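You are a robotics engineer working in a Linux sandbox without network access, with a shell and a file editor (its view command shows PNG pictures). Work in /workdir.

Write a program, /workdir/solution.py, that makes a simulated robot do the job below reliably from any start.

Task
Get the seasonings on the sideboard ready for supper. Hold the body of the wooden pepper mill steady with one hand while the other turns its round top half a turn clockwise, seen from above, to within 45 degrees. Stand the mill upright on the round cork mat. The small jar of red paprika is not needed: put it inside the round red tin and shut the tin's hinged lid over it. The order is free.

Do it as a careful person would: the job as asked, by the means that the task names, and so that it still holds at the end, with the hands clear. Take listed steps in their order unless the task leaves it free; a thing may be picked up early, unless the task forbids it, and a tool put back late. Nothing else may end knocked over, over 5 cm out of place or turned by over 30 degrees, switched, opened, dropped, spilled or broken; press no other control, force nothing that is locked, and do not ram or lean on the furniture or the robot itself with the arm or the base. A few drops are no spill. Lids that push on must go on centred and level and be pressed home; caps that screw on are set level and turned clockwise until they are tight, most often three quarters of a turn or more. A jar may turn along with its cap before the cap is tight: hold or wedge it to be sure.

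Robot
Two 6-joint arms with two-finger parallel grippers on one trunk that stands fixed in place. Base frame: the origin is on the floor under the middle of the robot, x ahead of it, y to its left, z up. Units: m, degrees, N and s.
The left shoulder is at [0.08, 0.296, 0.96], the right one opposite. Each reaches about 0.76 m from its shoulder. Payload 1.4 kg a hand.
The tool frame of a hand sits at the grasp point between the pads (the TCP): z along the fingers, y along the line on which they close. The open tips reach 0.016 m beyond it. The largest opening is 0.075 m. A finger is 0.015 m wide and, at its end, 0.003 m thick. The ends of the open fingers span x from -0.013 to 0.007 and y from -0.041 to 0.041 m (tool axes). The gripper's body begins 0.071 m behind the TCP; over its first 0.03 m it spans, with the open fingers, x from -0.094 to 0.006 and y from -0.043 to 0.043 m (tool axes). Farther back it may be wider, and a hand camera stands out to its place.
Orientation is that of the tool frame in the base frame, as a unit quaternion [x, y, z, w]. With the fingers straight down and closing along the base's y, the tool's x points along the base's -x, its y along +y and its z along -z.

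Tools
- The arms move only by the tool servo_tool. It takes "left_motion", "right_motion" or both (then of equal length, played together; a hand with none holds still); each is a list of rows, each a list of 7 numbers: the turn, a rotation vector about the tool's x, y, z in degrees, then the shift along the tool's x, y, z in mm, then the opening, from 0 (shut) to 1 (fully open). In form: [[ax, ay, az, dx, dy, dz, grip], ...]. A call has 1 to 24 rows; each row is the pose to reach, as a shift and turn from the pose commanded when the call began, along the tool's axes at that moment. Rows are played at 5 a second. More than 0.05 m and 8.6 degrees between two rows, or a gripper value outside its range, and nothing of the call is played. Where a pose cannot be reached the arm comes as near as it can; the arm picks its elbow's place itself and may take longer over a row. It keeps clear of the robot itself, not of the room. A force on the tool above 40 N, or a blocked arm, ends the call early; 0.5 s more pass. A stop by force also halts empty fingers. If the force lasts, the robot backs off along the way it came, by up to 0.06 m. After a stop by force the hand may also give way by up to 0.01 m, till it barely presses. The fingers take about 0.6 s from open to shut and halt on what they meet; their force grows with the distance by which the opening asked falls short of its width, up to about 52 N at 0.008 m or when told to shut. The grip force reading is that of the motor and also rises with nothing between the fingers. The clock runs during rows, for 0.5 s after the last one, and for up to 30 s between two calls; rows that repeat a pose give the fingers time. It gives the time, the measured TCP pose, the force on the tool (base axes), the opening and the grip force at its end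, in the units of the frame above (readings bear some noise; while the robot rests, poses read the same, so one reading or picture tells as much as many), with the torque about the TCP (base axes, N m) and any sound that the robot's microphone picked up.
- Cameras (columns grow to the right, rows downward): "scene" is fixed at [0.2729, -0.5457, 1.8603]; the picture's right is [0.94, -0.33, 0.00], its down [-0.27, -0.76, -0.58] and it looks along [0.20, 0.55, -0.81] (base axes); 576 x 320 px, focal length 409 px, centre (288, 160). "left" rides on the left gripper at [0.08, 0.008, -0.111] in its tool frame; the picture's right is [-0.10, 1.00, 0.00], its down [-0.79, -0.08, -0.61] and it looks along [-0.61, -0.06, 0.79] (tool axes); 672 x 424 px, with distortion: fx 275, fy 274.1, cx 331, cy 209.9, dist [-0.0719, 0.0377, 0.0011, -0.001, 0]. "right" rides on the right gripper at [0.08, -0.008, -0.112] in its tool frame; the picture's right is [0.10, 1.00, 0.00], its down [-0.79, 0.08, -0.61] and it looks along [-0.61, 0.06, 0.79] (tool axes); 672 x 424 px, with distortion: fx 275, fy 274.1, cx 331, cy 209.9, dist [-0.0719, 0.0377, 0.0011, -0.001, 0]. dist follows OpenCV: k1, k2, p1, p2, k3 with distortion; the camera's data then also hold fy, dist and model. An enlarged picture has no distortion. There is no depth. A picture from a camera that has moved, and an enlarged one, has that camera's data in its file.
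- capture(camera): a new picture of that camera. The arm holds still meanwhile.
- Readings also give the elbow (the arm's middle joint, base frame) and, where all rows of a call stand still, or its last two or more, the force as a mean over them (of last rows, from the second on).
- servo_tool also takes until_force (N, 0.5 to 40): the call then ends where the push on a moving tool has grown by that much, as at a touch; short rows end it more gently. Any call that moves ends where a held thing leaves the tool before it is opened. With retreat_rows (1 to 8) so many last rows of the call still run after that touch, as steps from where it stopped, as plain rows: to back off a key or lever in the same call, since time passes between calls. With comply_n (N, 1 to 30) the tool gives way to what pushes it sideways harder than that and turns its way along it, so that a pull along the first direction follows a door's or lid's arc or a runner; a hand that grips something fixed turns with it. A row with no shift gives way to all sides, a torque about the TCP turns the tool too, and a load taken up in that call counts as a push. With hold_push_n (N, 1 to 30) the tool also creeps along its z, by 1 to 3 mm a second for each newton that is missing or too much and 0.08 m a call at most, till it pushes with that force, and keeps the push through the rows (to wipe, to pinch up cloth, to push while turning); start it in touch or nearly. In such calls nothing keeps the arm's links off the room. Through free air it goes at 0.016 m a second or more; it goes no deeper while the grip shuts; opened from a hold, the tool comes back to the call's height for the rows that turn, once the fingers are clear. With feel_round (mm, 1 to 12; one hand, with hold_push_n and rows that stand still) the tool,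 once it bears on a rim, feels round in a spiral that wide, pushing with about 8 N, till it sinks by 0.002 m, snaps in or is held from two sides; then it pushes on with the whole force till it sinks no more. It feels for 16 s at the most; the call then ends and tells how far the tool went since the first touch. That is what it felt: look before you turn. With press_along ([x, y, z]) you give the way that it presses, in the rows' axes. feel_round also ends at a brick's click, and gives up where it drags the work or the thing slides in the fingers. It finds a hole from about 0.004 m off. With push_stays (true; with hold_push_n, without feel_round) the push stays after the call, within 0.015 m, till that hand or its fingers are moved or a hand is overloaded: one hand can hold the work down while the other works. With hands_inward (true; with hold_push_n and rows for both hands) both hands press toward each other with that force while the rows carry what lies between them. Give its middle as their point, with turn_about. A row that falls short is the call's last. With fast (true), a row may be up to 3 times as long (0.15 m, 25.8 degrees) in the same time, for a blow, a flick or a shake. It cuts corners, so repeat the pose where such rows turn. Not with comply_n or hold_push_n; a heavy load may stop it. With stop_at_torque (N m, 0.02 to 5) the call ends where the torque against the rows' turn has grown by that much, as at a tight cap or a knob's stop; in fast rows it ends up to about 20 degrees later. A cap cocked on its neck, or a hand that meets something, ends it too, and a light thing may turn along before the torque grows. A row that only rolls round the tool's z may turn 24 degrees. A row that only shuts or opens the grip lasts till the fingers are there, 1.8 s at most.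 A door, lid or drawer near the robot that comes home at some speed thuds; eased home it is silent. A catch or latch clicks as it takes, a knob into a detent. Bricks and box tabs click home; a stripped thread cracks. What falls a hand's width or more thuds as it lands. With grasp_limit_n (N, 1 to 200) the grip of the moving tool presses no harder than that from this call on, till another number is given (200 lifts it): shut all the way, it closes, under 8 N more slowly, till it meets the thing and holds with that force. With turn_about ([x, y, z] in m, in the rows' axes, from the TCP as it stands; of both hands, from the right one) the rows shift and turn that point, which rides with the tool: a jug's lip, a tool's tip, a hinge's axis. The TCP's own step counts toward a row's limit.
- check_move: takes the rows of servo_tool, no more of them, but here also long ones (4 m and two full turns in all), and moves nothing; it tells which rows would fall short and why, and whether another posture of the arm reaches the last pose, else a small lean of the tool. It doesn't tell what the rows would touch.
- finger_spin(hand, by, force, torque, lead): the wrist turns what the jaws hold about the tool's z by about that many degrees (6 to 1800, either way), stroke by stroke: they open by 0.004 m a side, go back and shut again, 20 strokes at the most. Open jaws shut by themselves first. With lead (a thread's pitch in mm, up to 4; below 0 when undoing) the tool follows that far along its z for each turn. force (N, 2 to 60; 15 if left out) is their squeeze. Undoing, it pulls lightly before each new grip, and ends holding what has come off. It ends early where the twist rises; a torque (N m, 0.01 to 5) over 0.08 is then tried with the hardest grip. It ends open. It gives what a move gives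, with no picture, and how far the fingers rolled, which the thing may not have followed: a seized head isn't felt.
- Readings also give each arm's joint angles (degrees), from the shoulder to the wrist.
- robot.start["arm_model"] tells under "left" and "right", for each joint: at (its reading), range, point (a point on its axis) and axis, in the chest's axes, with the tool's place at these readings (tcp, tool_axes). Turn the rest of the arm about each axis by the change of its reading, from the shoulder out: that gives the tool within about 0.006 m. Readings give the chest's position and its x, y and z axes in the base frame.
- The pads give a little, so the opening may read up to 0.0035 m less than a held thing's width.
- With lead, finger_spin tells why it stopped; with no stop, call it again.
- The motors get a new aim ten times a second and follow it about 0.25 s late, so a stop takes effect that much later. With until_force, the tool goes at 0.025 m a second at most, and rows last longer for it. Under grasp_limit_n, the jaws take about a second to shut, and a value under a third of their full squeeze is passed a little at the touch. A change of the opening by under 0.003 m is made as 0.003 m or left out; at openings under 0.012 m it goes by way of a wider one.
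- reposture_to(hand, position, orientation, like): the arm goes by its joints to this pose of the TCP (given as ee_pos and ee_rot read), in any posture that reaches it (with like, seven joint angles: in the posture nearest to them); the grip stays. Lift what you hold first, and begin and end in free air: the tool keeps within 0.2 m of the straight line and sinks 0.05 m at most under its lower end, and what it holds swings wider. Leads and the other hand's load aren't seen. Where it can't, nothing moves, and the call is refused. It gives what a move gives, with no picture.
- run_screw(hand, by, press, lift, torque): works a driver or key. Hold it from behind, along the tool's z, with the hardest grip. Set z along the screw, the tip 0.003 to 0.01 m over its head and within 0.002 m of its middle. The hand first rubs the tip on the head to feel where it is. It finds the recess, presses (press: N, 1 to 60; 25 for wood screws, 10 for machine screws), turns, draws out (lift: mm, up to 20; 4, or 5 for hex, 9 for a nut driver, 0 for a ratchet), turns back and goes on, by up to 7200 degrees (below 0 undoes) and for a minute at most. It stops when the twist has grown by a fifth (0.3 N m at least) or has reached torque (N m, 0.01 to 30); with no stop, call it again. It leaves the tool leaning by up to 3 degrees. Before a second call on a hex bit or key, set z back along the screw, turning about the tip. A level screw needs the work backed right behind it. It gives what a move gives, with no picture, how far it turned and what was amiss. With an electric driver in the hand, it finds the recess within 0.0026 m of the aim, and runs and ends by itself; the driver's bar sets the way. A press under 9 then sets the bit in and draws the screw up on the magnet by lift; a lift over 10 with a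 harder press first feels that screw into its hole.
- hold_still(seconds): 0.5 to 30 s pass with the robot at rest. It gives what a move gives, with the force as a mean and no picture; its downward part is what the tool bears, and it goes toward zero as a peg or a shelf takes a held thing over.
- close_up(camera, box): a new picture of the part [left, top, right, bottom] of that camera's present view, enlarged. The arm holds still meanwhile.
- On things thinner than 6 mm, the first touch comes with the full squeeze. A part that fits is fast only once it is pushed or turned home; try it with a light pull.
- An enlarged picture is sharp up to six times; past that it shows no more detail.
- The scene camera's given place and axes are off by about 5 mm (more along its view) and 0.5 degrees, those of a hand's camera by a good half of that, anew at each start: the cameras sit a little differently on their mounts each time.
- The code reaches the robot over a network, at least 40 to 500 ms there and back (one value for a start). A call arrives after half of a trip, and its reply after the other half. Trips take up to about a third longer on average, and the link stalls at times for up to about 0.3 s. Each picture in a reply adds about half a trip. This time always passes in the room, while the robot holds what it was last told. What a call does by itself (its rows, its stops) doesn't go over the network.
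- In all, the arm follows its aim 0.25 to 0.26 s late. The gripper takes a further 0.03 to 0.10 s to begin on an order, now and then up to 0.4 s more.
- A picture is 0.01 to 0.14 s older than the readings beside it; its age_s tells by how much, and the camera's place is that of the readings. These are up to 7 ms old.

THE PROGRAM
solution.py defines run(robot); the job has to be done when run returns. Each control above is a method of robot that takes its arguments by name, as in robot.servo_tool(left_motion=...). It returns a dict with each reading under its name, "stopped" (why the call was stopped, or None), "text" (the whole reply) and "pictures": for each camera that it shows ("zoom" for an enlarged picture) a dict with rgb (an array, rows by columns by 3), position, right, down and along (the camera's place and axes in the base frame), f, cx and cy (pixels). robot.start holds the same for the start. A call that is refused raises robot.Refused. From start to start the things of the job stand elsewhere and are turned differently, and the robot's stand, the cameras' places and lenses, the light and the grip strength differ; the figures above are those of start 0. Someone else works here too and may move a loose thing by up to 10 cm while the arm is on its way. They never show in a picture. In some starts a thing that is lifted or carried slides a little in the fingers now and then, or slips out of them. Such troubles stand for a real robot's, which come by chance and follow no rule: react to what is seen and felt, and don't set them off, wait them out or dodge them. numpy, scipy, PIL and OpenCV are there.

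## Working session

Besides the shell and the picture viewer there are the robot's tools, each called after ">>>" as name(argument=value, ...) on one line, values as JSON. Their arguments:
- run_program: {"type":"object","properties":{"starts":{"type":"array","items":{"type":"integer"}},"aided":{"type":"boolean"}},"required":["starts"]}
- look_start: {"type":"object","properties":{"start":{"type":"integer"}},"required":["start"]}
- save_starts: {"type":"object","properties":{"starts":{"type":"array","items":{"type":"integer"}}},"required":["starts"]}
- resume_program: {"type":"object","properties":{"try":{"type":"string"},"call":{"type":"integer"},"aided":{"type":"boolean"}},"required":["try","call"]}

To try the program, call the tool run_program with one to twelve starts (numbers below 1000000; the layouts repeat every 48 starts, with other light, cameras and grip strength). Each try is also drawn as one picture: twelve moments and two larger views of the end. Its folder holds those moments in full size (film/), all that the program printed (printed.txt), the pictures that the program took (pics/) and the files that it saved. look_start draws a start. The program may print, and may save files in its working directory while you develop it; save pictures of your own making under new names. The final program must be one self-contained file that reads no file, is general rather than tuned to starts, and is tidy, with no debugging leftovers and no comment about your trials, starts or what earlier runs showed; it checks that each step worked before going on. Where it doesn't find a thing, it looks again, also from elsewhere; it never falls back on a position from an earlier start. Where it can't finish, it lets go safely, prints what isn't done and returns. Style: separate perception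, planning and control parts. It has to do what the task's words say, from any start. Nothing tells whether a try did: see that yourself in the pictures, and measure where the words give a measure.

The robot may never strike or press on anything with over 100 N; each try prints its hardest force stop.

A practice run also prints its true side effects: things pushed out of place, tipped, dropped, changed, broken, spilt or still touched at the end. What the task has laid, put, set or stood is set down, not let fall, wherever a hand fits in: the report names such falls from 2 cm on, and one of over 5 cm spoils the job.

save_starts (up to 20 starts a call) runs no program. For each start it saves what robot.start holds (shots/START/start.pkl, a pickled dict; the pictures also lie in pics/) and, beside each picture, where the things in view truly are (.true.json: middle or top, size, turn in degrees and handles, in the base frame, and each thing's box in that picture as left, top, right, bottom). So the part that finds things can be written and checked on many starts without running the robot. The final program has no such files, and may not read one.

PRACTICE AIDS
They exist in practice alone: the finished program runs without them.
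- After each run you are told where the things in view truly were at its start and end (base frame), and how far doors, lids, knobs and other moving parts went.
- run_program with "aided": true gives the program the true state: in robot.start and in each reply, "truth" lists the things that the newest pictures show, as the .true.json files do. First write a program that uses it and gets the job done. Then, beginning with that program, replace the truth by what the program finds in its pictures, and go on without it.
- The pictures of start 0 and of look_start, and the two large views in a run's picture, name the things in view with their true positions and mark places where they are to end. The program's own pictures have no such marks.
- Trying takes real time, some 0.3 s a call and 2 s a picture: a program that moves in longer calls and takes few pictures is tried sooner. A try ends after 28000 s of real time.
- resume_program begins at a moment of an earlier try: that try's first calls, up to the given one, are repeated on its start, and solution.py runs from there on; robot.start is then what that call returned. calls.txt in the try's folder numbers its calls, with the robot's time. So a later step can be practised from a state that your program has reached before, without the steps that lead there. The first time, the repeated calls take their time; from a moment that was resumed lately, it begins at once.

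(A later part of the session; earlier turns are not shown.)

```bash
cd /workdir && wc -l src/*.py && cat src/00_head.py src/05_things.py
```

```text
  100 src/00_head.py
  152 src/05_things.py
  584 src/10_perception.py
  457 src/20_planning.py
  104 src/30_control.py
  391 src/40_task.py
 1788 total
"""Seasonings for supper: paprika into the tin, lid shut, mill top turned, mill onto the mat.

The file has five parts: the things of the job, perception, planning, control and the job itself.
Lengths are in metres and angles in radians; poses are 4 x 4 matrices in the base frame.
"""
import copy
from collections import Counter
from dataclasses import dataclass, replace

import cv2
import numpy as np
from scipy.spatial.distance import cdist
from scipy.spatial.transform import Rotation

DEG = np.pi / 180
UP = np.array([0.0, 0.0, 1.0])


def pose(position, rotation=np.eye(3)):
    """Pose matrices from positions and rotation matrices, broadcast against each other."""
    position, rotation = np.asarray(position, float), np.asarray(rotation, float)
    out = np.zeros(np.broadcast_shapes(position.shape[:-1], rotation.shape[:-2]) + (4, 4))
    out[..., :3, :3], out[..., :3, 3], out[..., 3, 3] = rotation, position, 1.0
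    return out


def inverse(frame):
    back = np.swapaxes(frame[..., :3, :3], -1, -2)
    return pose(-np.einsum("...ij,...j->...i", back, frame[..., :3, 3]), back)


def apply(frame, points):
    """Points (n x 3) carried by one pose or by a stack of poses."""
    return np.asarray(points) @ np.swapaxes(frame[..., :3, :3], -1, -2) + frame[..., None, :3, 3]


def spin(axis, angle):
    """Rotation matrices about the x (0), y (1) or z (2) axis."""
    angle = np.asarray(angle, float)
    out = np.zeros(angle.shape + (3, 3))
    i, j = (axis + 1) % 3, (axis + 2) % 3
    out[..., axis, axis] = 1.0
    out[..., i, i] = out[..., j, j] = np.cos(angle)
    out[..., j, i], out[..., i, j] = np.sin(angle), -np.sin(angle)
    return out


def turn(vector):
    return Rotation.from_rotvec(vector).as_matrix()


def turn_vector(rotation):
    return Rotation.from_matrix(rotation).as_rotvec()


def nudge(steps):
    """Poses from rows of six: a shift and a rotation vector."""
    return pose(steps[..., :3], turn(steps[..., 3:].reshape(-1, 3)).reshape(steps.shape[:-1] + (3, 3)))


def twist(frame):
    return np.concatenate([frame[..., :3, 3], turn_vector(frame[..., :3, :3])], -1)


def heading(azimuth):
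    """Level unit vectors at these azimuths."""
    return np.stack([np.cos(azimuth), np.sin(azimuth), np.zeros_like(azimuth)], -1)


def shifted(frame, shift):
    return pose(frame[..., :3, 3] + shift, frame[..., :3, :3])


def unit(vectors):
    return vectors / np.maximum(np.linalg.norm(vectors, axis=-1, keepdims=True), 1e-12)


def search(judge, low, high, first=600, rounds=14, brood=120, seeds=(), enough=-np.inf):
    """Evolutionary search in a box. judge maps rows of parameters to (scores, margins).

    The search begins anew a few times while the best margin is not far below zero, but not enough.
    """
    rng, found = np.random.default_rng(0), []
    low, high = np.asarray(low, float), np.asarray(high, float)
    for _ in range(4):
        trials = np.vstack([*(() if found else seeds), rng.uniform(low, high, (first, len(low)))])
        scores, rooms = np.hstack([judge(part) for part in np.array_split(trials, len(trials) // brood + 1)])
        for step in range(rounds):
            best = np.argsort(-scores)[:brood // (4 + step) + 2]
            spread = (high - low) * 0.2 * 0.82 ** step * (rng.random((brood, len(low))) < 0.6)
            young = np.clip(trials[rng.choice(best, brood)] + spread * rng.normal(size=spread.shape), low, high)
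            trials, (scores, rooms) = np.vstack([trials[best], young]), (
                np.r_[old[best], new] for old, new in zip((scores, rooms), judge(young)))
        found.append((scores.max(), trials[scores.argmax()], rooms[scores.argmax()]))
        _, choice, margin = max(found, key=lambda each: each[0])
        if not -0.012 < margin < enough:
            break
    return choice, margin


# ======================================================================================
# The things of the job and the robot's build
# ======================================================================================

TOP, APRON = 0.93, 0.07  # height of the sideboard's top, and its thickness

# Outlines of the round things as (radius, height), from the middle of the foot to the middle of the top.
OUTLINES = {name: np.array(points) / 1000 for name, points in {
    "mill": [(0, 0), (25.5, 0), (28.5, 4), (28.8, 12), (28, 18), (23.4, 29), (19.7, 40), (19.9, 46), (21.5, 54),
             (25, 66), (19.8, 67), (25.5, 80), (22.2, 92.5), (18.5, 96.5), (11, 99.5), (5.2, 100.5), (5, 106),
             (0, 106)],
    "jar": [(0, 0), (18.8, 0), (20.6, 3), (20.6, 57), (18.5, 60), (19.8, 60.5), (19.8, 74), (18, 75), (0, 75)],
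    "mat": [(0, 0), (89, 0), (90, 2), (90, 12), (88, 14), (0, 14)],
    "tin": [(0, 0), (67, 0), (70, 3), (70, 100), (0, 100)],
    "lid": [(0, 0), (70.8, 0), (70.8, 7), (40, 10.5), (0, 12)],
}.items()}
RADIUS = {name: outline[:, 0].max() for name, outline in OUTLINES.items()}
HEIGHT = {name: outline[:, 1].max() for name, outline in OUTLINES.items()}
GRIP_HEIGHTS = {"mill": (0.042, 0.085), "jar": (0.060, 0.068)}  # where they are best grasped, and at the highest
GRIP_WIDTH = {"mill": 0.051, "jar": 0.041}
JAR_CAP = 0.060  # height at which the jar's wooden cap begins
MILL_NECK = 0.072  # a height between the body's shoulder and the widest part of the mill's top
TIN_WALL, TIN_FLOOR = 0.003, 0.009
HINGE = np.array([0.073, 0.0, 0.101])  # in the tin's frame, whose x points at the hinge
KNOB = np.array([-0.031, 0.0, 0.023])  # in the lid's frame
LID_OPEN = 105 * DEG


def lid_frame(tin, angle):
    """Pose of the middle of the lid's underside at these opening angles."""
    return tin @ pose(HINGE, spin(1, angle)) @ pose([-HINGE[0], 0.0, 0.0])


@dataclass
class Edge:
    """The front edge of the sideboard's top."""

    front: float  # its distance from the robot's middle
    facing: float  # azimuth from it towards the back

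    def depth(self, points):
        return (points * heading(self.facing)).sum(-1) - self.front

    def points(self, along, depth=0.0):
        """Points of the top's plane, so far to the left and so far behind the edge."""
        along, ahead = (np.asarray(each)[..., None] for each in (along, self.front + depth))
        return ahead * heading(self.facing) + along * heading(self.facing + np.pi / 2) + TOP * UP


WIDEST = 0.075  # opening of the jaws
LEVEL_TOOL = np.array([[0.0, 0.0, 1.0], [0.0, 1.0, 0.0], [-1.0, 0.0, 0.0]])  # fingers ahead, camera below


def tool_pose(stance):
    """Tool poses from stances: x, y, z, then the fingers' azimuth, their dip and the roll about them."""
    stance = np.asarray(stance, float)
    return pose(stance[..., :3],
                spin(2, stance[..., 3]) @ spin(1, stance[..., 4]) @ spin(0, stance[..., 5]) @ LEVEL_TOOL)


def stance_of(frame):
    axes = frame[..., :3, :3] @ LEVEL_TOOL.T
    dip = np.arcsin(np.clip(-axes[..., 2, 0], -1, 1))
    upright = dip > 80 * DEG  # azimuth and roll are one and the same here, so the roll is taken as none
    azimuth = np.where(upright, np.arctan2(-axes[..., 0, 1], axes[..., 1, 1]),
                       np.arctan2(axes[..., 1, 0], axes[..., 0, 0]))
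    rest = spin(2, -azimuth) @ axes
    angles = [azimuth, np.arctan2(-rest[..., 2, 0], rest[..., 0, 0]), np.arctan2(-rest[..., 1, 2], rest[..., 1, 1])]
    return np.concatenate([frame[..., :3, 3], np.stack(angles, -1)], -1)


def _finger_balls():
    """Balls (x, y, z, radius) that fill the triangular finger on the +y side of shut jaws."""
    balls = []
    for z, back in [(13, -5), (6, -13), (-2, -21), (-11, -29), (-21, -38), (-32, -47), (-43, -58), (-54, -74),
                    (-64, -92)]:
        radius, front = min(1.8 + 0.125 * (16 - z), 11), 7.5 - z / 30
        count = int(np.clip(np.ceil((front - back) / (3 * radius)), 2, 4))
        balls += [(x, radius, z, radius) for x in np.linspace(front - radius, back + radius, count)]
    return np.array(balls) / 1000


class Arm:
    """Kinematics and bulk of one arm. Joints: yaw, shoulder, elbow, wrist dip, wrist yaw, roll."""

    SHOULDER, UPPER, FORE, WRIST, TOOL = 0.02, 0.264, np.array([0.245, 0, 0.06]), 0.074, np.array([0.1663, 0, -0.044])
    LOW = np.array([-140, -88, 14, -88, -88, -118]) * DEG
    HIGH = np.array([140, 118, 175, 88, 88, 118]) * DEG
    FINGER = _finger_balls()
    # Convex groups of balls: the link that carries them (6 is the tool), then x, y, z and radius in mm.
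    BULK = [(link, np.array(balls) / 1000) for link, balls in [
        (6, [(x, y, -84, 17) for x in (-9, -44, -79) for y in (-28, 0, 28)]),
        (6, [(-44, 0, z, 31) for z in (-110, -135, -160, -180)]),
        (6, [(x, 0, -122, 8) for x in (0, 15, 30, 45, 60)] + [(82, 0, -119, 18)]),
        (3, [(74, 0, 62, 38), (40, 0, 45, 30), (0, 0, 0, 42)]),
        (2, [(x, 0, 60, 32) for x in (50, 95, 140, 185, 225)]),
        (1, [(0, 0, z, 42) for z in (66, 132, 198, 264)])]]
    CAMERA_GROUP = 4  # the place of the camera's stalk among the groups, after the two fingers

    def __init__(self, name, start):
        self.name, self.side = name, 1 if name == "left" else -1
        points = np.array(start["arm_model"][name]["point"]) + start["chest position"]
        self.base = np.array([points[0, 0], points[0, 1], points[1, 2]])
        self.offsets = np.zeros(6)  # true minus read joint angles, as far as they are known

    def read_joints(self, reply):
        yaw, shoulder, _, elbow, dip, swing, roll = np.array(reply[self.name + "_joint angles"]) * DEG
        return np.array([-self.side * yaw, shoulder, elbow, dip, self.side * (swing - np.pi / 2), -self.side * roll])

    def links(self, joints):
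        """Poses of the six links and of the tool."""
        joints = np.moveaxis(np.asarray(joints), -1, 0)
        frames = [pose(self.base, spin(2, joints[0]))]
        for shift, axis, angle in [([self.SHOULDER, 0, 0], 1, joints[1]), (self.UPPER * UP, 1, joints[2] - np.pi / 2),
                                   (self.FORE, 1, joints[3]), ([self.WRIST, 0, 0], 2, joints[4]),
                                   (np.zeros(3), 0, joints[5])]:
            frames.append(frames[-1] @ pose(shift, spin(axis, angle)))
        return frames + [frames[-1] @ pose(self.TOOL, LEVEL_TOOL)]

    def tool(self, joints):
        return self.links(joints)[-1]

    def solve(self, tool):
        """Joint angles for tool poses, and the slack: about how far the tool is from the limits of its reach."""
        axes = tool[..., :3, :3] @ LEVEL_TOOL.T
        wrist = tool[..., :3, 3] - axes @ self.TOOL - self.base
        yaw = np.arctan2(wrist[..., 1], wrist[..., 0])
        axes = spin(2, -yaw) @ axes
        dip = np.arctan2(-axes[..., 2, 0], axes[..., 0, 0])
        out = np.hypot(wrist[..., 0], wrist[..., 1]) - self.SHOULDER - self.WRIST * np.cos(dip)
        up = wrist[..., 2] + self.WRIST * np.sin(dip)
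        span, fore, kink = np.hypot(out, up), np.linalg.norm(self.FORE), np.arctan2(self.FORE[2], self.FORE[0])
        bend = np.arccos(np.clip((span ** 2 - self.UPPER ** 2 - fore ** 2) / (2 * self.UPPER * fore), -1, 1))
        shoulder = np.arctan2(out, up) - np.arctan2(fore * np.sin(bend), self.UPPER + fore * np.cos(bend))
        joints = np.stack([yaw, shoulder, bend + kink, dip - shoulder - bend - kink + np.pi / 2,
                           np.arcsin(np.clip(axes[..., 1, 0], -1, 1)), np.arctan2(-axes[..., 1, 2], axes[..., 1, 1])], -1)
        room = np.minimum(joints - self.offsets - self.LOW, self.HIGH - joints + self.offsets).min(-1)
        return joints, np.minimum(self.UPPER + fore - span, 0.15 * room + np.where(bend > 0.1, 0, 1))

    def groups(self, joints, opening):
        """The arm's bulk as convex groups of balls (centres, radii); the two fingers come first."""
        links = self.links(joints)
        aside = links[6][..., None, :3, 1] * np.asarray(opening)[..., None, None] / 2
        fingers = [(apply(links[6], self.FINGER[:, :3] * [1, side, 1]) + side * aside, self.FINGER[:, 3])
                   for side in (1, -1)]
        return fingers + [(apply(links[link], balls[:, :3]), balls[:, 3]) for link, balls in self.BULK]

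    def balls(self, joints, opening):
        centres, radii = zip(*self.groups(joints, opening))
        return np.concatenate(centres, -2), np.concatenate(radii)
```

```bash
cd /workdir && cat src/10_perception.py | head -420
```

```text
# ======================================================================================
# Perception
# ======================================================================================

RED, WOOD = range(2)
# How well a picture must bear out a thing's contour at a new place; at its known place a fifth less will do.
CONVINCING = {"tin": 0.68, "lid": 0.6, "mat": 0.7, "mill": 0.66, "jar": 0.48}


def ramp(values, low, high):
    return np.clip((values - low) / (high - low), 0, 1)


def sample(image, pixels):
    """Interpolated values of an image at pixel positions; zero outside."""
    flat = pixels.reshape(-1, 2).astype(np.float32)
    grid = np.pad(flat, ((0, 512 - len(flat) % 512), (0, 0))).reshape(-1, 512, 2)
    values = cv2.remap(image, grid, None, cv2.INTER_LINEAR).reshape((-1,) + image.shape[2:])
    return values[:len(flat)].reshape(pixels.shape[:-1] + image.shape[2:])


class Picture:
    """An undistorted, white-balanced picture with maps of how red and how wood-coloured each pixel is."""

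    def __init__(self, camera, data):
        self.camera = camera
        self.focal = np.array([data["f"], data.get("fy", data["f"])])
        self.centre = np.array([data["cx"], data["cy"]]) - 0.5
        axes = Rotation.from_matrix(np.c_[data["right"], data["down"], data["along"]])
        self.given = pose(data["position"], axes.as_matrix())
        rgb = data["rgb"].astype(np.float32)
        if "dist" in data:
            lens = np.array([[self.focal[0], 0, self.centre[0]], [0, self.focal[1], self.centre[1]], [0, 0, 1]])
            rgb = cv2.undistort(rgb, lens, np.asarray(data["dist"]))
        self.size = np.array(rgb.shape[1::-1])
        patches = cv2.resize(rgb, None, fx=0.25, fy=0.25, interpolation=cv2.INTER_AREA).reshape(-1, 3) + 1
        patches = patches[patches.mean(1) >= np.percentile(patches.mean(1), 40)]
        tint = 1 - patches.min(1) / patches.max(1) + (patches.max(1) > 250)
        white = np.median(patches[tint <= np.percentile(tint, 60)], 0)
        self.rgb = rgb * (white.mean() / white)
        hue, saturation, value = cv2.split(cv2.cvtColor(cv2.GaussianBlur(self.rgb, (0, 0), 0.7), cv2.COLOR_RGB2HSV))
        hue, lit = (hue + 180) % 360 - 180, ramp(value, 8, 25)
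        red = lit * ramp(saturation, 0.25, 0.45) * ramp(hue, -25, -12) * ramp(hue, 19, 12)
        wood = lit * ramp(saturation, 0.2, 0.38) * ramp(hue, 12, 19) * ramp(hue, 62, 50)
        self.colours = np.dstack([red, wood]).astype(np.float32)

    def project(self, camera, points):
        """Pixel positions of points for a pose of the camera; points behind it land far outside."""
        local = apply(inverse(camera), points)
        return np.clip(local[..., :2] / np.maximum(local[..., 2:], 1e-3) * self.focal + self.centre, -3e3, 3e3)

    def inside(self, pixels, border):
        return np.all((pixels > border) & (pixels < self.size - 1 - border), -1)

    def stencil(self, camera, bodies):
        """A mask of the pixels covered by convex bodies, each given by points."""
        mask = np.zeros(self.size[::-1], np.uint8)
        for points in bodies:
            if apply(inverse(camera), points)[:, 2].max() > 0.01:
                corners = np.round(self.project(camera, points) * 8).astype(np.int32)
                cv2.fillConvexPoly(mask, cv2.convexHull(corners), 1, shift=3)
        return mask


class Shape:
    """A round thing's surface, sampled so that its contour from any side comes quickly."""

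    def __init__(self, name):
        self.name, outline = name, OUTLINES[name]
        self.step = 0.0015 if RADIUS[name] < 0.05 else 0.003
        runs = np.diff(outline, axis=0)
        normals = unit(np.c_[runs[:, 1], -runs[:, 0]])
        walls, rims = [], []
        for k, (corner, run, normal) in enumerate(zip(outline, runs, normals)):
            count = max(1, round(np.linalg.norm(run) / self.step))
            if abs(normal[0]) > 1e-3:
                walls += [[*(corner + run * (i + 0.5) / count), *normal] for i in range(count)]
            if k and runs[k - 1, 0] * run[1] > runs[k - 1, 1] * run[0]:
                angles = np.arange(0, 2 * np.pi, self.step / corner[0])
                rims += [[*corner, angle, *normals[k - 1], *normal] for angle in angles]
        self.walls, self.rims = np.array(walls).T, np.array(rims).T
        ring = heading(np.arange(32) * np.pi / 16)
        rings = [radius * ring + height * UP for radius, height in outline]
        self.slices = np.array([np.r_[lower, upper] for lower, upper in zip(rings, rings[1:])])

    def contour(self, picture, camera, frame, spacing=4):
        """Points of the contour some pixels apart, its outward normals in the picture, and the colours inside it."""
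        eye = apply(inverse(frame), camera[None, :3, 3])[0]
        range_, facing = max(np.hypot(*eye[:2]), 1e-6), np.arctan2(eye[1], eye[0])
        radius, height, out, up = self.walls
        cosine = (radius + up / out * (height - eye[2])) / range_
        radius, height, out, up, cosine = (np.tile(row[abs(cosine) < 1], 2)[:, None]
                                           for row in (radius, height, out, up, cosine))
        sides = heading(facing + np.arccos(cosine[:, 0]) * np.repeat([1, -1], len(cosine) // 2))
        radii, heights, angle, out0, up0, out1, up1 = self.rims
        across, above = range_ * np.cos(angle - facing) - radii, eye[2] - heights
        keep = (across * out0 + above * up0 > 0) != (across * out1 + above * up1 > 0)
        round_ = heading(angle[keep])
        points = np.r_[radius * sides + height * UP, radii[keep, None] * round_ + heights[keep, None] * UP]
        outward = np.r_[out * sides + up * UP, (out0 + out1)[keep, None] * round_ + (up0 + up1)[keep, None] * UP]
        normals = np.cross(np.r_[out * UP - up * sides, np.cross(UP, round_)], points - eye)
        normals *= np.sign((normals * outward).sum(1))[:, None]
        stride = max(1.0, spacing * np.linalg.norm(eye) / picture.focal[0] / self.step)
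        pick = np.arange(0, len(points), stride).astype(int)
        points, normals = points[pick], unit((normals[pick] @ frame[:3, :3].T @ camera[:3, :3])[:, :2])
        colours = np.full(len(points), WOOD if self.name in ("mill", "mat") else RED)
        if self.name == "jar":
            colours[points[:, 2] > JAR_CAP] = WOOD
        return apply(frame, points), normals, colours


SHAPES = {name: Shape(name) for name in OUTLINES}
BALL = unit(np.array([(x, y, z) for x in (-1, 0, 1) for y in (-1, 0, 1) for z in (-1, 0, 1) if x or y or z], float))


def colour_at(maps, pixels, colours):
    return np.choose(colours, np.moveaxis(sample(maps, pixels), -1, 0))


def contrast(maps, pixels, normals, colours, reach):
    """How much more of its own colour lies just inside each point of a contour than just outside."""
    return colour_at(maps, pixels - reach * normals, colours) - colour_at(maps, pixels + reach * normals, colours)


def find_edges(picture, pixels, normals, colours, reach):
    """The likeliest edge within reach along each normal: its place, and how clear it is from 0 to 1."""
    steps = np.arange(-reach - 3, reach + 3.1, 0.5)
    lines = pixels[:, None] + steps[:, None] * normals[:, None]
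    rgb = sum(sample(picture.rgb, lines + side * normals[:, None, ::-1] * [1, -1]) for side in (-1, 0, 1)) / 3
    own = colour_at(picture.colours, lines, colours[:, None])
    change = rgb[:, 8:-4] - rgb[:, 4:-8]
    grey = change.mean(-1, keepdims=True)
    slope = np.sqrt(((change - grey) ** 2 + 0.07 * grey ** 2).sum(-1)) / (rgb.mean((1, 2))[:, None] + 30)
    merit = slope * (0.1 + own[:, :-12]) * (1.4 - own[:, 12:]) * np.exp(-0.5 * (steps[6:-6] / reach) ** 2)
    rows, best = np.arange(len(pixels))[:, None], merit.argmax(1)
    for _ in range(4):
        best = np.clip(best, 1, slope.shape[1] - 2)
        before, peak, after = slope[rows, best[:, None] + [-1, 0, 1]].T
        offset = steps[6:-6][best] + 0.5 * np.clip((before - after) / np.minimum(2 * (before - 2 * peak + after), -1e-9),
                                                   -1, 1)
        best = best + np.argmax([before, peak, after], 0) - 1
    return pixels + offset[:, None] * normals, np.minimum(merit.max(1) / 0.08, 1)


def spreads(shift, angle):
    """Six standard deviations from millimetres and degrees."""
    return np.r_[np.broadcast_to(shift, 3) / 1000, np.broadcast_to(angle, 3) * DEG]


class Belief:
    """Where the things, the cameras and the hands truly are: a Kalman filter fed with contours.

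    An arm is off by its joints' offsets and by a shift, measured at the pose that it starts in, which both last,
    and by a sway, which changes as it moves.
    """

    PARTS = ["scene", *OUTLINES,
             *(f"{side} {part}" for side in ("left", "right") for part in ("joints", "shift", "sway", "mount"))]
    SWAY = spreads(1.3, 0.25)
    STANDING, HELD = spreads([30, 30, 0.3], [0, 0, 15]), spreads([4, 0.7, 4], [0.7, 5, 0.7])

    def __init__(self, arms, start):
        self.arms = arms  # kept as they truly are, for planning
        self.models = copy.deepcopy(arms)  # as the readings have them
        self.slot = {part: slice(6 * k, 6 * k + 6) for k, part in enumerate(self.PARTS)}
        self.mean, self.covariance = np.zeros(6 * len(self.PARTS)), np.zeros((6 * len(self.PARTS),) * 2)
        self.anchors = {}  # thing: (the hand that holds it or a fixed pose, its pose seen from there)
        self.joints, self.tools, self.openings = {}, {}, {}  # each arm's latest readings
        self.reset("scene", spreads([5, 5, 10], 0.6))
        for side in arms:
            self.reset(side + " joints", np.array([0.5, 0.5, 0.5, 3.5, 2.5, 3]) * DEG)
            self.reset(side + " shift", spreads([4, 4, 2.5], 0))
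            self.reset(side + " mount", spreads([2, 2, 3.5], 0.35))
            self.reset(side + " sway", self.SWAY)
        self.set_lid(LID_OPEN, 2 * DEG)
        self.note(start)
        self.first_joints = dict(self.joints)

    def copy(self):
        other = copy.copy(self)
        other.mean, other.covariance, other.anchors = self.mean.copy(), self.covariance.copy(), dict(self.anchors)
        return other

    def adopt(self, other):
        self.mean, self.covariance, self.anchors = other.mean, other.covariance, other.anchors
        for side, arm in self.arms.items():
            arm.offsets = self.mean[self.slot[side + " joints"]].copy()
            arm.base = self.models[side].base + self._shift(side, self.mean)

    def reset(self, part, deviations, keep=0.0):
        """Forgets what is known of a part, all of it or all but a share."""
        slot = self.slot[part]
        self.mean[slot] *= keep
        self.covariance[slot, :] *= keep
        self.covariance[:, slot] *= keep
        self.covariance[slot, slot] += np.diag((1 - keep ** 2) * deviations ** 2)

    def loosen(self, part, deviations):
        self.covariance[self.slot[part], self.slot[part]] += np.diag(deviations ** 2)

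    def note(self, reply):
        """Takes in the arms' readings."""
        for side, arm in self.arms.items():
            joints = arm.read_joints(reply)
            moved = np.linalg.norm(joints - self.joints.get(side, joints))
            self.reset(side + " sway", self.SWAY, keep=np.exp(-moved / 0.5))
            self.loosen(side + " joints", np.full(6, 0.06 * DEG * np.sqrt(moved)))
            self.joints[side], self.openings[side] = joints, reply[side + "_width"]
            self.tools[side] = pose(reply[side + "_ee_pos"], Rotation.from_quat(reply[side + "_ee_rot"]).as_matrix())

    def set_lid(self, angle, deviation):
        self.reset("lid", np.r_[deviation, np.zeros(5)])
        self.mean[self.slot["lid"].start] = angle

    def set_standing(self, name, frame, deviations=STANDING):
        self.anchors[name] = pose(frame[:3, 3]), pose(np.zeros(3), frame[:3, :3])
        self.reset(name, deviations)

    def set_held(self, name, side):
        """The jaws have shut on a thing, which centres it between them."""
        grip = inverse(self.tool(side)) @ self.frames()[name]
        squaring = turn(np.cross(grip[:3, 2], grip[:3, 2] * [1, 0, 1]))
        self.anchors[name] = side, pose(grip[:3, 3] * [1, 0, 1], squaring @ grip[:3, :3])
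        self.reset(name, self.HELD)

    def holder(self, name):
        parent = self.anchors.get(name, (None,))[0]
        return parent if isinstance(parent, str) else None

    def load(self, side):
        """What a hand holds and its pose in the hand, or None."""
        for name in self.anchors:
            if self.holder(name) == side:
                return name, nudge(self.mean[self.slot[name]]) @ self.anchors[name][1]
        return None

    def place(self, name):
        return self.frames()[name][:3, 3]

    @property
    def lid_angle(self):
        return self.mean[self.slot["lid"].start]

    def _shift(self, side, state):
        model, first = self.models[side], self.first_joints[side]
        drift = model.tool(first + state[..., self.slot[side + " joints"]]) - model.tool(first)
        return state[..., self.slot[side + " shift"]][..., :3] - drift[..., :3, 3]

    def error(self, side, joints, state=None):
        """The motion that takes a hand from where it is read at these joint angles to where it is."""
        state, model = self.mean if state is None else state, self.models[side]
        tool = shifted(model.tool(joints + state[..., self.slot[side + " joints"]]), self._shift(side, state))
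        return tool @ nudge(state[..., self.slot[side + " sway"]]) @ inverse(model.tool(joints))

    def tool(self, side, state=None):
        return self.error(side, self.joints[side], state) @ self.tools[side]

    def bulk(self, side):
        arm = self.arms[side]
        return arm.groups(self.joints[side] + arm.offsets, self.openings[side])

    def camera(self, picture, state=None):
        state, side = self.mean if state is None else state, picture.camera
        if side == "scene":
            return picture.given @ nudge(state[..., self.slot["scene"]])
        return self.error(side, self.joints[side], state) @ picture.given @ nudge(state[..., self.slot[side + " mount"]])

    def frames(self, state=None):
        state = self.mean if state is None else state
        frames = {name: (self.tool(parent, state) if isinstance(parent, str) else parent)
                  @ nudge(state[..., self.slot[name]]) @ local for name, (parent, local) in self.anchors.items()}
        if "tin" in frames:
            frames["lid"] = lid_frame(frames["tin"], state[..., self.slot["lid"].start])
        return frames


@dataclass
class Fit:
    """The outcome of matching the belief to one picture."""

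    belief: Belief
    surprise: float  # squared size of the belief's change, in standard deviations
    quality: dict  # thing: how well the picture bears out the part of its contour that is in view
    visible: dict  # thing: that part's share

    def shows(self, name, new=False):
        return (self.surprise < 50 and self.visible.get(name, 0) > (0.4 if new else 0.25)
                and self.quality[name] > CONVINCING[name] * (1 if new else 0.8))

    def seen(self):
        return {name for name in self.visible if self.shows(name)}

    def missing(self):
        """The things that the picture should show, but doesn't."""
        return {name for name, share in self.visible.items() if share > 0.45} - self.seen()


class Matcher:
    """Matches a belief to one picture."""

    def __init__(self, picture, belief, edge):
        self.picture = picture
        camera = belief.camera(picture)
        self.screens = []  # what hides things: (distance from the camera, mask)
        for side in belief.arms:
            groups = belief.bulk(side)[:Arm.CAMERA_GROUP] if side == picture.camera else belief.bulk(side)
            swell = 0.002 if side == picture.camera else 0.008
            for centres, radii in groups:
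                points = (centres[:, None] + (radii[:, None, None] + swell) * BALL).reshape(-1, 3)
                self.screens.append((np.linalg.norm(centres - camera[:3, 3], axis=1).min() - 0.03,
                                     picture.stencil(camera, [points])))
        if edge is not None and camera[2, 3] < TOP + 0.003:
            front = np.concatenate([edge.points(np.linspace(-0.7, 0.7, 57)) + rise * UP for rise in (0.003, -0.03, -0.1)])
            front = front[apply(inverse(camera), front)[:, 2] > 0.005]
            self.screens.append((0.0, picture.stencil(camera, [front] if len(front) else [])))

    def screen(self, distance):
        mask = np.zeros(self.picture.size[::-1], np.uint8)
        for near, cover in self.screens:
            if near < distance:
                mask |= cover
        return mask

    def contours(self, belief, state, names, border):
        """Per thing, the part of its contour that is in view (points, normals, colours) and that part's share."""
        picture, camera, frames = self.picture, belief.camera(self.picture, state), belief.frames(state)
        distance = {name: np.linalg.norm(frame[:3, 3] + HEIGHT[name] / 2 * frame[:3, 2] - camera[:3, 3])
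                    for name, frame in frames.items()}
        covered, parts, shares = np.zeros(picture.size[::-1], np.uint8), {}, {}
        for name in sorted(frames, key=lambda each: distance[each] + (each == "mat")):
            own = picture.stencil(camera, apply(frames[name], SHAPES[name].slices))
            if name in names:
                points, normals, colours = SHAPES[name].contour(picture, camera, frames[name])
                pixels = picture.project(camera, points)
                outer = sample(own, pixels + 2.5 * normals) == 0
                hidden = covered | self.screen(distance[name])
                keep = outer & picture.inside(pixels, border) & (apply(inverse(camera), points)[:, 2] > 0.02) & (
                    sample(hidden, pixels + 2 * normals) + sample(hidden, pixels - 2 * normals) == 0)
                if keep.sum() >= 6:
                    parts[name], shares[name] = (points[keep], normals[keep], colours[keep]), keep.sum() / outer.sum()
            covered |= own
        return parts, shares

    def flow(self, belief, state, parts, root):
        """The contour points' pixels, and how they move with each column of the covariance's root."""
        states = state + np.r_[np.zeros((1, len(state))), 1e-3 * root.T]
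        cameras, frames = belief.camera(self.picture, states), belief.frames(states)
        pixels = np.concatenate([self.picture.project(inverse(frames[name]) @ cameras,
                                                      apply(inverse(frames[name][0]), points))
                                 for name, (points, _, _) in parts.items()], 1)
        return pixels[0], np.moveaxis(pixels[1:] - pixels[0], 0, -1) / 1e-3

    def align(self, belief, names, root):
        """A rough match by colours alone, for when the belief is many pixels off."""
        parts, _ = self.contours(belief, belief.mean, names, -30)
        if not parts:
            return np.zeros(root.shape[1])
        pixels, flow = self.flow(belief, belief.mean, parts, root)
        normals, colours = (np.concatenate(column) for column in list(zip(*parts.values()))[1:])
        weights = np.concatenate([np.full(len(points), len(points) ** -0.5) for points, _, _ in parts.values()])
        _, sizes, axes = np.linalg.svd(flow.reshape(-1, root.shape[1]) / np.sqrt(len(pixels)), full_matrices=False)
        axes = axes[:8][sizes[:8] > 1.0]
        if sizes[0] < 2.5:
            return np.zeros(root.shape[1])
        flow, reach = flow @ axes.T, np.clip(sizes[0] / 4, 3, 6)
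        maps = cv2.GaussianBlur(self.picture.colours, (0, 0), reach / 2)

        def judge(rows):
            moved = pixels + np.einsum("pak,nk->npa", flow, rows)
            match = contrast(maps, moved, normals, colours, reach) * self.picture.inside(moved, reach + 2)
            score = match @ weights / weights.sum() - 0.008 * (rows ** 2).sum(1)
            return score, score

        seeds = np.random.default_rng(0).normal(0, 1.3, (int(min(8 * sizes[0] ** 2, 3000)), len(axes)))
        bound = np.full(len(axes), 3.5)
        return search(judge, -bound, bound, first=1, rounds=16, brood=100, seeds=[seeds, 0 * bound])[0] @ axes

    def fit(self, belief, names, rough=True):
        """The belief's update by the contours of these things."""
        values, vectors = np.linalg.eigh(belief.covariance)
        root = (vectors * np.sqrt(np.maximum(values, 0)))[:, values > 1e-13]
        steps = self.align(belief, names, root) if rough else np.zeros(root.shape[1])
        for reach in (8, 5, 3, 2, 2):
            state = belief.mean + root @ steps
            parts, shares = self.contours(belief, state, names, reach + 4)
            if not parts:
                return Fit(belief, 0.0, {}, {})
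            points, normals, colours = (np.concatenate(column) for column in zip(*parts.values()))
            pixels, flow = self.flow(belief, state, parts, root)
            edges, clear = find_edges(self.picture, pixels, normals, colours, reach)
            slopes = np.einsum("pak,pa->pk", flow, normals)
            gaps = ((edges - pixels) * normals).sum(1) + slopes @ steps
            scale = self.picture.focal[0] / np.linalg.norm(points - belief.camera(self.picture, state)[:3, 3], axis=1)
            noise = np.hypot(0.6, 0.0005 * scale)
            for _ in range(4):
                misses = (gaps - slopes @ steps) / np.maximum(noise, reach / 3)
                weights = clear / (1 + misses ** 2) ** 2 / (2 * noise) ** 2
                information = slopes.T @ (weights[:, None] * slopes) + np.eye(len(steps))
                steps = np.linalg.solve(information, slopes.T @ (weights * gaps))
        borne = (clear * (abs(gaps - slopes @ steps) < 1.3 * noise)
                 + contrast(self.picture.colours, pixels, normals, colours, np.maximum(2.5, 0.003 * scale)[:, None])) / 2
        owners = np.repeat(list(parts), [len(part[0]) for part in parts.values()])
        after = belief.copy()
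        after.mean, after.covariance = belief.mean + root @ steps, root @ np.linalg.solve(information, root.T)
        return Fit(after, steps @ steps, {name: borne[owners == name].mean() for name in parts}, shares)

    def places(self, belief, name, others, edge):
        """The likeliest poses of a thing standing on the sideboard, judged by the colours that others leave over."""
        picture, camera, frames = self.picture, belief.camera(self.picture), belief.frames()
        taken = picture.stencil(camera, [body for other in others for body in apply(frames[other], SHAPES[other].slices)])
        free = picture.colours * (1 - cv2.dilate(taken, np.ones((3, 3), np.uint8)))[..., None]
        blurred = {reach: cv2.GaussianBlur(free, (0, 0), reach / 2) for reach in (2, 4, 8)}
        grid = np.stack(np.meshgrid(*[np.arange(-5.5, 6) * 0.005] * 2, [0.0]), -1).reshape(-1, 3)

        def scores(part, frame):
            scale = picture.focal[0] / np.linalg.norm(frame[:3, 3] - camera[:3, 3])
            reach = min(blurred, key=lambda each: abs(each - 0.005 * scale))
            points, normals, colours = SHAPES[part].contour(picture, camera, frame, 0.2 * RADIUS[part] * scale)
            pixels = picture.project(camera, points + grid[:, None])
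            match = contrast(blurred[reach], pixels, normals, colours, reach) * picture.inside(pixels, reach + 2)
```

```bash
cd /workdir && sed -n 420,600p src/10_perception.py
```

```text
            match = contrast(blurred[reach], pixels, normals, colours, reach) * picture.inside(pixels, reach + 2)
            return match.sum(1) / max(len(points), 1)

        tiles = np.array([(x, y, TOP) for x in np.arange(0.33, 0.85, 0.06) for y in np.arange(-0.6, 0.7, 0.06)])
        tiles = tiles[picture.inside(picture.project(camera, tiles + HEIGHT[name] / 2 * UP), -60)
                      & (np.linalg.norm(tiles - camera[:3, 3], axis=1) > RADIUS[name] + 0.05)]
        if edge is not None:
            tiles = tiles[abs(edge.depth(tiles) - 0.15) < 0.19]
        if not len(tiles):
            return []
        spots = (tiles[:, None] + grid).reshape(-1, 3)
        merit = np.concatenate([scores(name, pose(tile)) for tile in tiles])
        found = []
        while merit.max() > 0.12 and len(found) < 4:
            spot = spots[merit.argmax()]
            found.append((merit.max(), pose(spot)))
            merit[np.linalg.norm(spots - spot, axis=1) < RADIUS[name]] = 0
        if name == "tin":
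            azimuths, bodies, found = np.arange(36) * 10 * DEG, found, []
            for _, body in bodies:
                lids = lid_frame(pose(body[:3, 3], spin(2, azimuths)), belief.lid_angle)
                merit = scores("tin", body) + 0.7 * np.array([scores("lid", lid) for lid in lids])
                for _ in range(3):
                    way, shift = np.unravel_index(merit.argmax(), merit.shape)
                    found.append((merit.max(), pose(body[:3, 3] + grid[shift], spin(2, azimuths[way]))))
                    merit[np.cos(azimuths - azimuths[way]) > 0.8] = -1
        return [frame for _, frame in sorted(found, key=lambda each: -each[0])[:5]]

    def lid_angles(self, belief):
        """The lid's opening angles, the likeliest first."""
        picture, camera, angles = self.picture, belief.camera(self.picture), np.arange(0, 106, 5) * DEG
        maps, merit = cv2.GaussianBlur(picture.colours, (0, 0), 1.5), []
        for lid in lid_frame(belief.frames()["tin"], angles):
            points, normals, colours = SHAPES["lid"].contour(picture, camera, lid)
            merit.append(contrast(maps, picture.project(camera, points), normals, colours, 3).mean())
        return angles[np.argsort(merit)[::-1]]

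    def wood_in_tin(self, belief):
        """The wood-coloured area, in square metres, that shows through the tin's mouth."""
        picture, camera, frames = self.picture, belief.camera(self.picture), belief.frames()
        mouth = apply(frames["tin"], (RADIUS["tin"] - 0.008) * heading(np.arange(24) * np.pi / 12) + HEIGHT["tin"] * UP)
        distance = np.linalg.norm(mouth.mean(0) - camera[:3, 3])
        if camera[2, 3] < mouth[0, 2] + 0.02:
            return 0.0
        shown = picture.stencil(camera, [mouth]) > self.screen(distance)
        wood = cv2.erode(picture.colours[..., WOOD], np.ones((2, 2), np.uint8))
        return wood[shown].sum() * (distance / picture.focal[0]) ** 2

    def edge_merit(self, belief, edges):
        """How clearly the picture shows the upper and the lower border of the sideboard's apron at these edges."""
        picture, camera = self.picture, belief.camera(self.picture)
        hidden = self.screen(np.inf) | picture.stencil(camera, [body for name, frame in belief.frames().items()
                                                                for body in apply(frame, SHAPES[name].slices)])
        free = cv2.erode(np.pad(1 - hidden[8:-8, 8:-8], 8), np.ones((7, 7), np.uint8))
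        shade = np.log(cv2.GaussianBlur(picture.rgb[..., 2], (0, 0), 1.0) + 20)
        merit, along = 0.0, np.arange(-0.45, 0.6, 0.015)
        for drop, step in ((0.0, 0.05), (APRON, 0.2)):
            lines = picture.project(camera, Edge(edges[:, :1], edges[:, 1:]).points(along) - drop * UP)
            normals = unit(np.gradient(lines, axis=1))[..., ::-1] * [1, -1]
            change = abs(sample(shade, lines + 1.5 * normals) - sample(shade, lines - 1.5 * normals))
            shown = sample(free, lines) * ((drop == 0) | (edges[:, :1] > camera[0, 3] + 0.03))
            merit += (np.tanh(change / step) * shown).sum(1) / (shown.sum(1) + 10)
        return merit


class Sight:
    """Takes pictures and keeps the belief up to date with them."""

    def __init__(self, robot, belief):
        self.robot, self.belief, self.edge = robot, belief, None
        self.scene = Picture("scene", robot.start["pictures"]["scene"])
        self.edges = np.stack(np.meshgrid(np.arange(0.3, 0.65, 0.002), np.arange(-6, 6.1, 0.5) * DEG), -1).reshape(-1, 2)
        self.edge_merits = {}
        self.matcher, self.joints = None, np.array(list(belief.joints.values()))  # at the latest picture

    def await_rest(self):
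        """The soft arms swing on for a while after a long move, by more than their readings tell."""
        for allowed in (10 * DEG, 0.15 * DEG, 0.15 * DEG, 0.15 * DEG):
            before, self.joints = self.joints, np.array(list(self.belief.joints.values()))
            if abs(self.joints - before).max() < allowed:
                break
            self.belief.note(self.robot.hold_still(seconds=0.5))

    def look(self, camera, *wanted):
        """Takes a picture and tells which things it shows; the wanted ones are searched for all over it."""
        self.await_rest()
        picture = Picture(camera, self.robot.capture(camera=camera)["pictures"][camera])
        return self.interpret(picture, wanted)

    def look_closely(self, point, *wanted):
        """The same with the scene camera's enlarged picture of what lies round a point."""
        self.await_rest()
        scale = self.scene.focal[0] / np.linalg.norm(point - self.scene.given[:3, 3])
        half = np.minimum(0.18 * scale / self.scene.size[1], 0.5) * self.scene.size
        middle = np.clip(self.scene.project(self.scene.given, point[None])[0], half, self.scene.size - half)
        reply = self.robot.close_up(camera="scene", box=np.r_[middle - half, middle + half].tolist())
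        return self.interpret(Picture("scene", reply["pictures"]["zoom"]), wanted)

    def interpret(self, picture, wanted):
        belief = self.belief
        self.matcher = Matcher(picture, belief, self.edge)
        for name in belief.anchors:
            belief.loosen(name, Belief.HELD if belief.holder(name) else spreads([0.4, 0.4, 0], 0))
        fit = self.matcher.fit(belief, belief.frames())
        if len(fit.missing()) > 1 and picture.camera != "scene":
            doubter = belief.copy()
            doubter.loosen(picture.camera + " sway", 5 * Belief.SWAY)
            second = self.matcher.fit(doubter, belief.frames())
            if len(second.seen()) > len(fit.seen()) + 1:
                fit = second
                belief.adopt(doubter)
        seen, missing = fit.seen(), fit.missing()
        if seen:
            belief.adopt((fit if len(seen) == len(fit.visible) else self.matcher.fit(belief, seen)).belief)
        if "tin" in seen and "lid" not in seen and "lid" in (*missing, *wanted):
            seen |= self._find_lid()
        if {"tin", "lid"} & missing - seen:
            seen -= {"tin", "lid"}
        for name in missing:
            if belief.holder(name) == picture.camera:
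                seen |= self._find_held(name)
        for name in ("tin", "mat", "mill", "jar"):
            parts = {"tin", "lid"} if name == "tin" else {name}
            if parts & {*missing, *wanted} and not parts & seen and not belief.holder(name):
                seen |= self._find(name, seen)
        return seen

    def _adopt_best(self, trials, names, rough=False):
        fits = [fit for fit in (self.matcher.fit(trial, names, rough) for trial in trials)
                if all(fit.shows(name, new=True) for name in names)]
        if not fits:
            return set()
        self.belief.adopt(max(fits, key=lambda fit: sum((fit.quality[name] - 0.4) * fit.visible[name]
                                                        for name in names)).belief)
        return names

    def _find(self, name, seen):
        trials = []
        for frame in self.matcher.places(self.belief, name, seen, self.edge):
            trials.append(self.belief.copy())
            trials[-1].set_standing(name, frame)
        return self._adopt_best(trials, {"tin", "lid"} if name == "tin" else {name})

    def _find_held(self, name):
        trial = self.belief.copy()
        trial.loosen(name, 3 * Belief.HELD)
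        return self._adopt_best([trial], {name}, rough=True)

    def _find_lid(self):
        trials = []
        for angle in self.matcher.lid_angles(self.belief)[:3]:
            trials.append(self.belief.copy())
            trials[-1].set_lid(angle, 5 * DEG)
        return self._adopt_best(trials, {"lid"})

    def weigh_edge(self):
        """Lets the latest picture, in place of its camera's earlier one, have a say in where the front edge is."""
        camera = self.matcher.picture.camera
        self.edge_merits[camera] = self.matcher.edge_merit(self.belief, self.edges) * (0.5 if camera == "scene" else 1)
        merit = sum(self.edge_merits.values())
        for parent, _ in self.belief.anchors.values():
            merit = merit - (abs(Edge(*self.edges.T).depth(parent[:3, 3]) - 0.15) > 0.15)
        self.edge = Edge(*self.edges[merit.argmax()])
```

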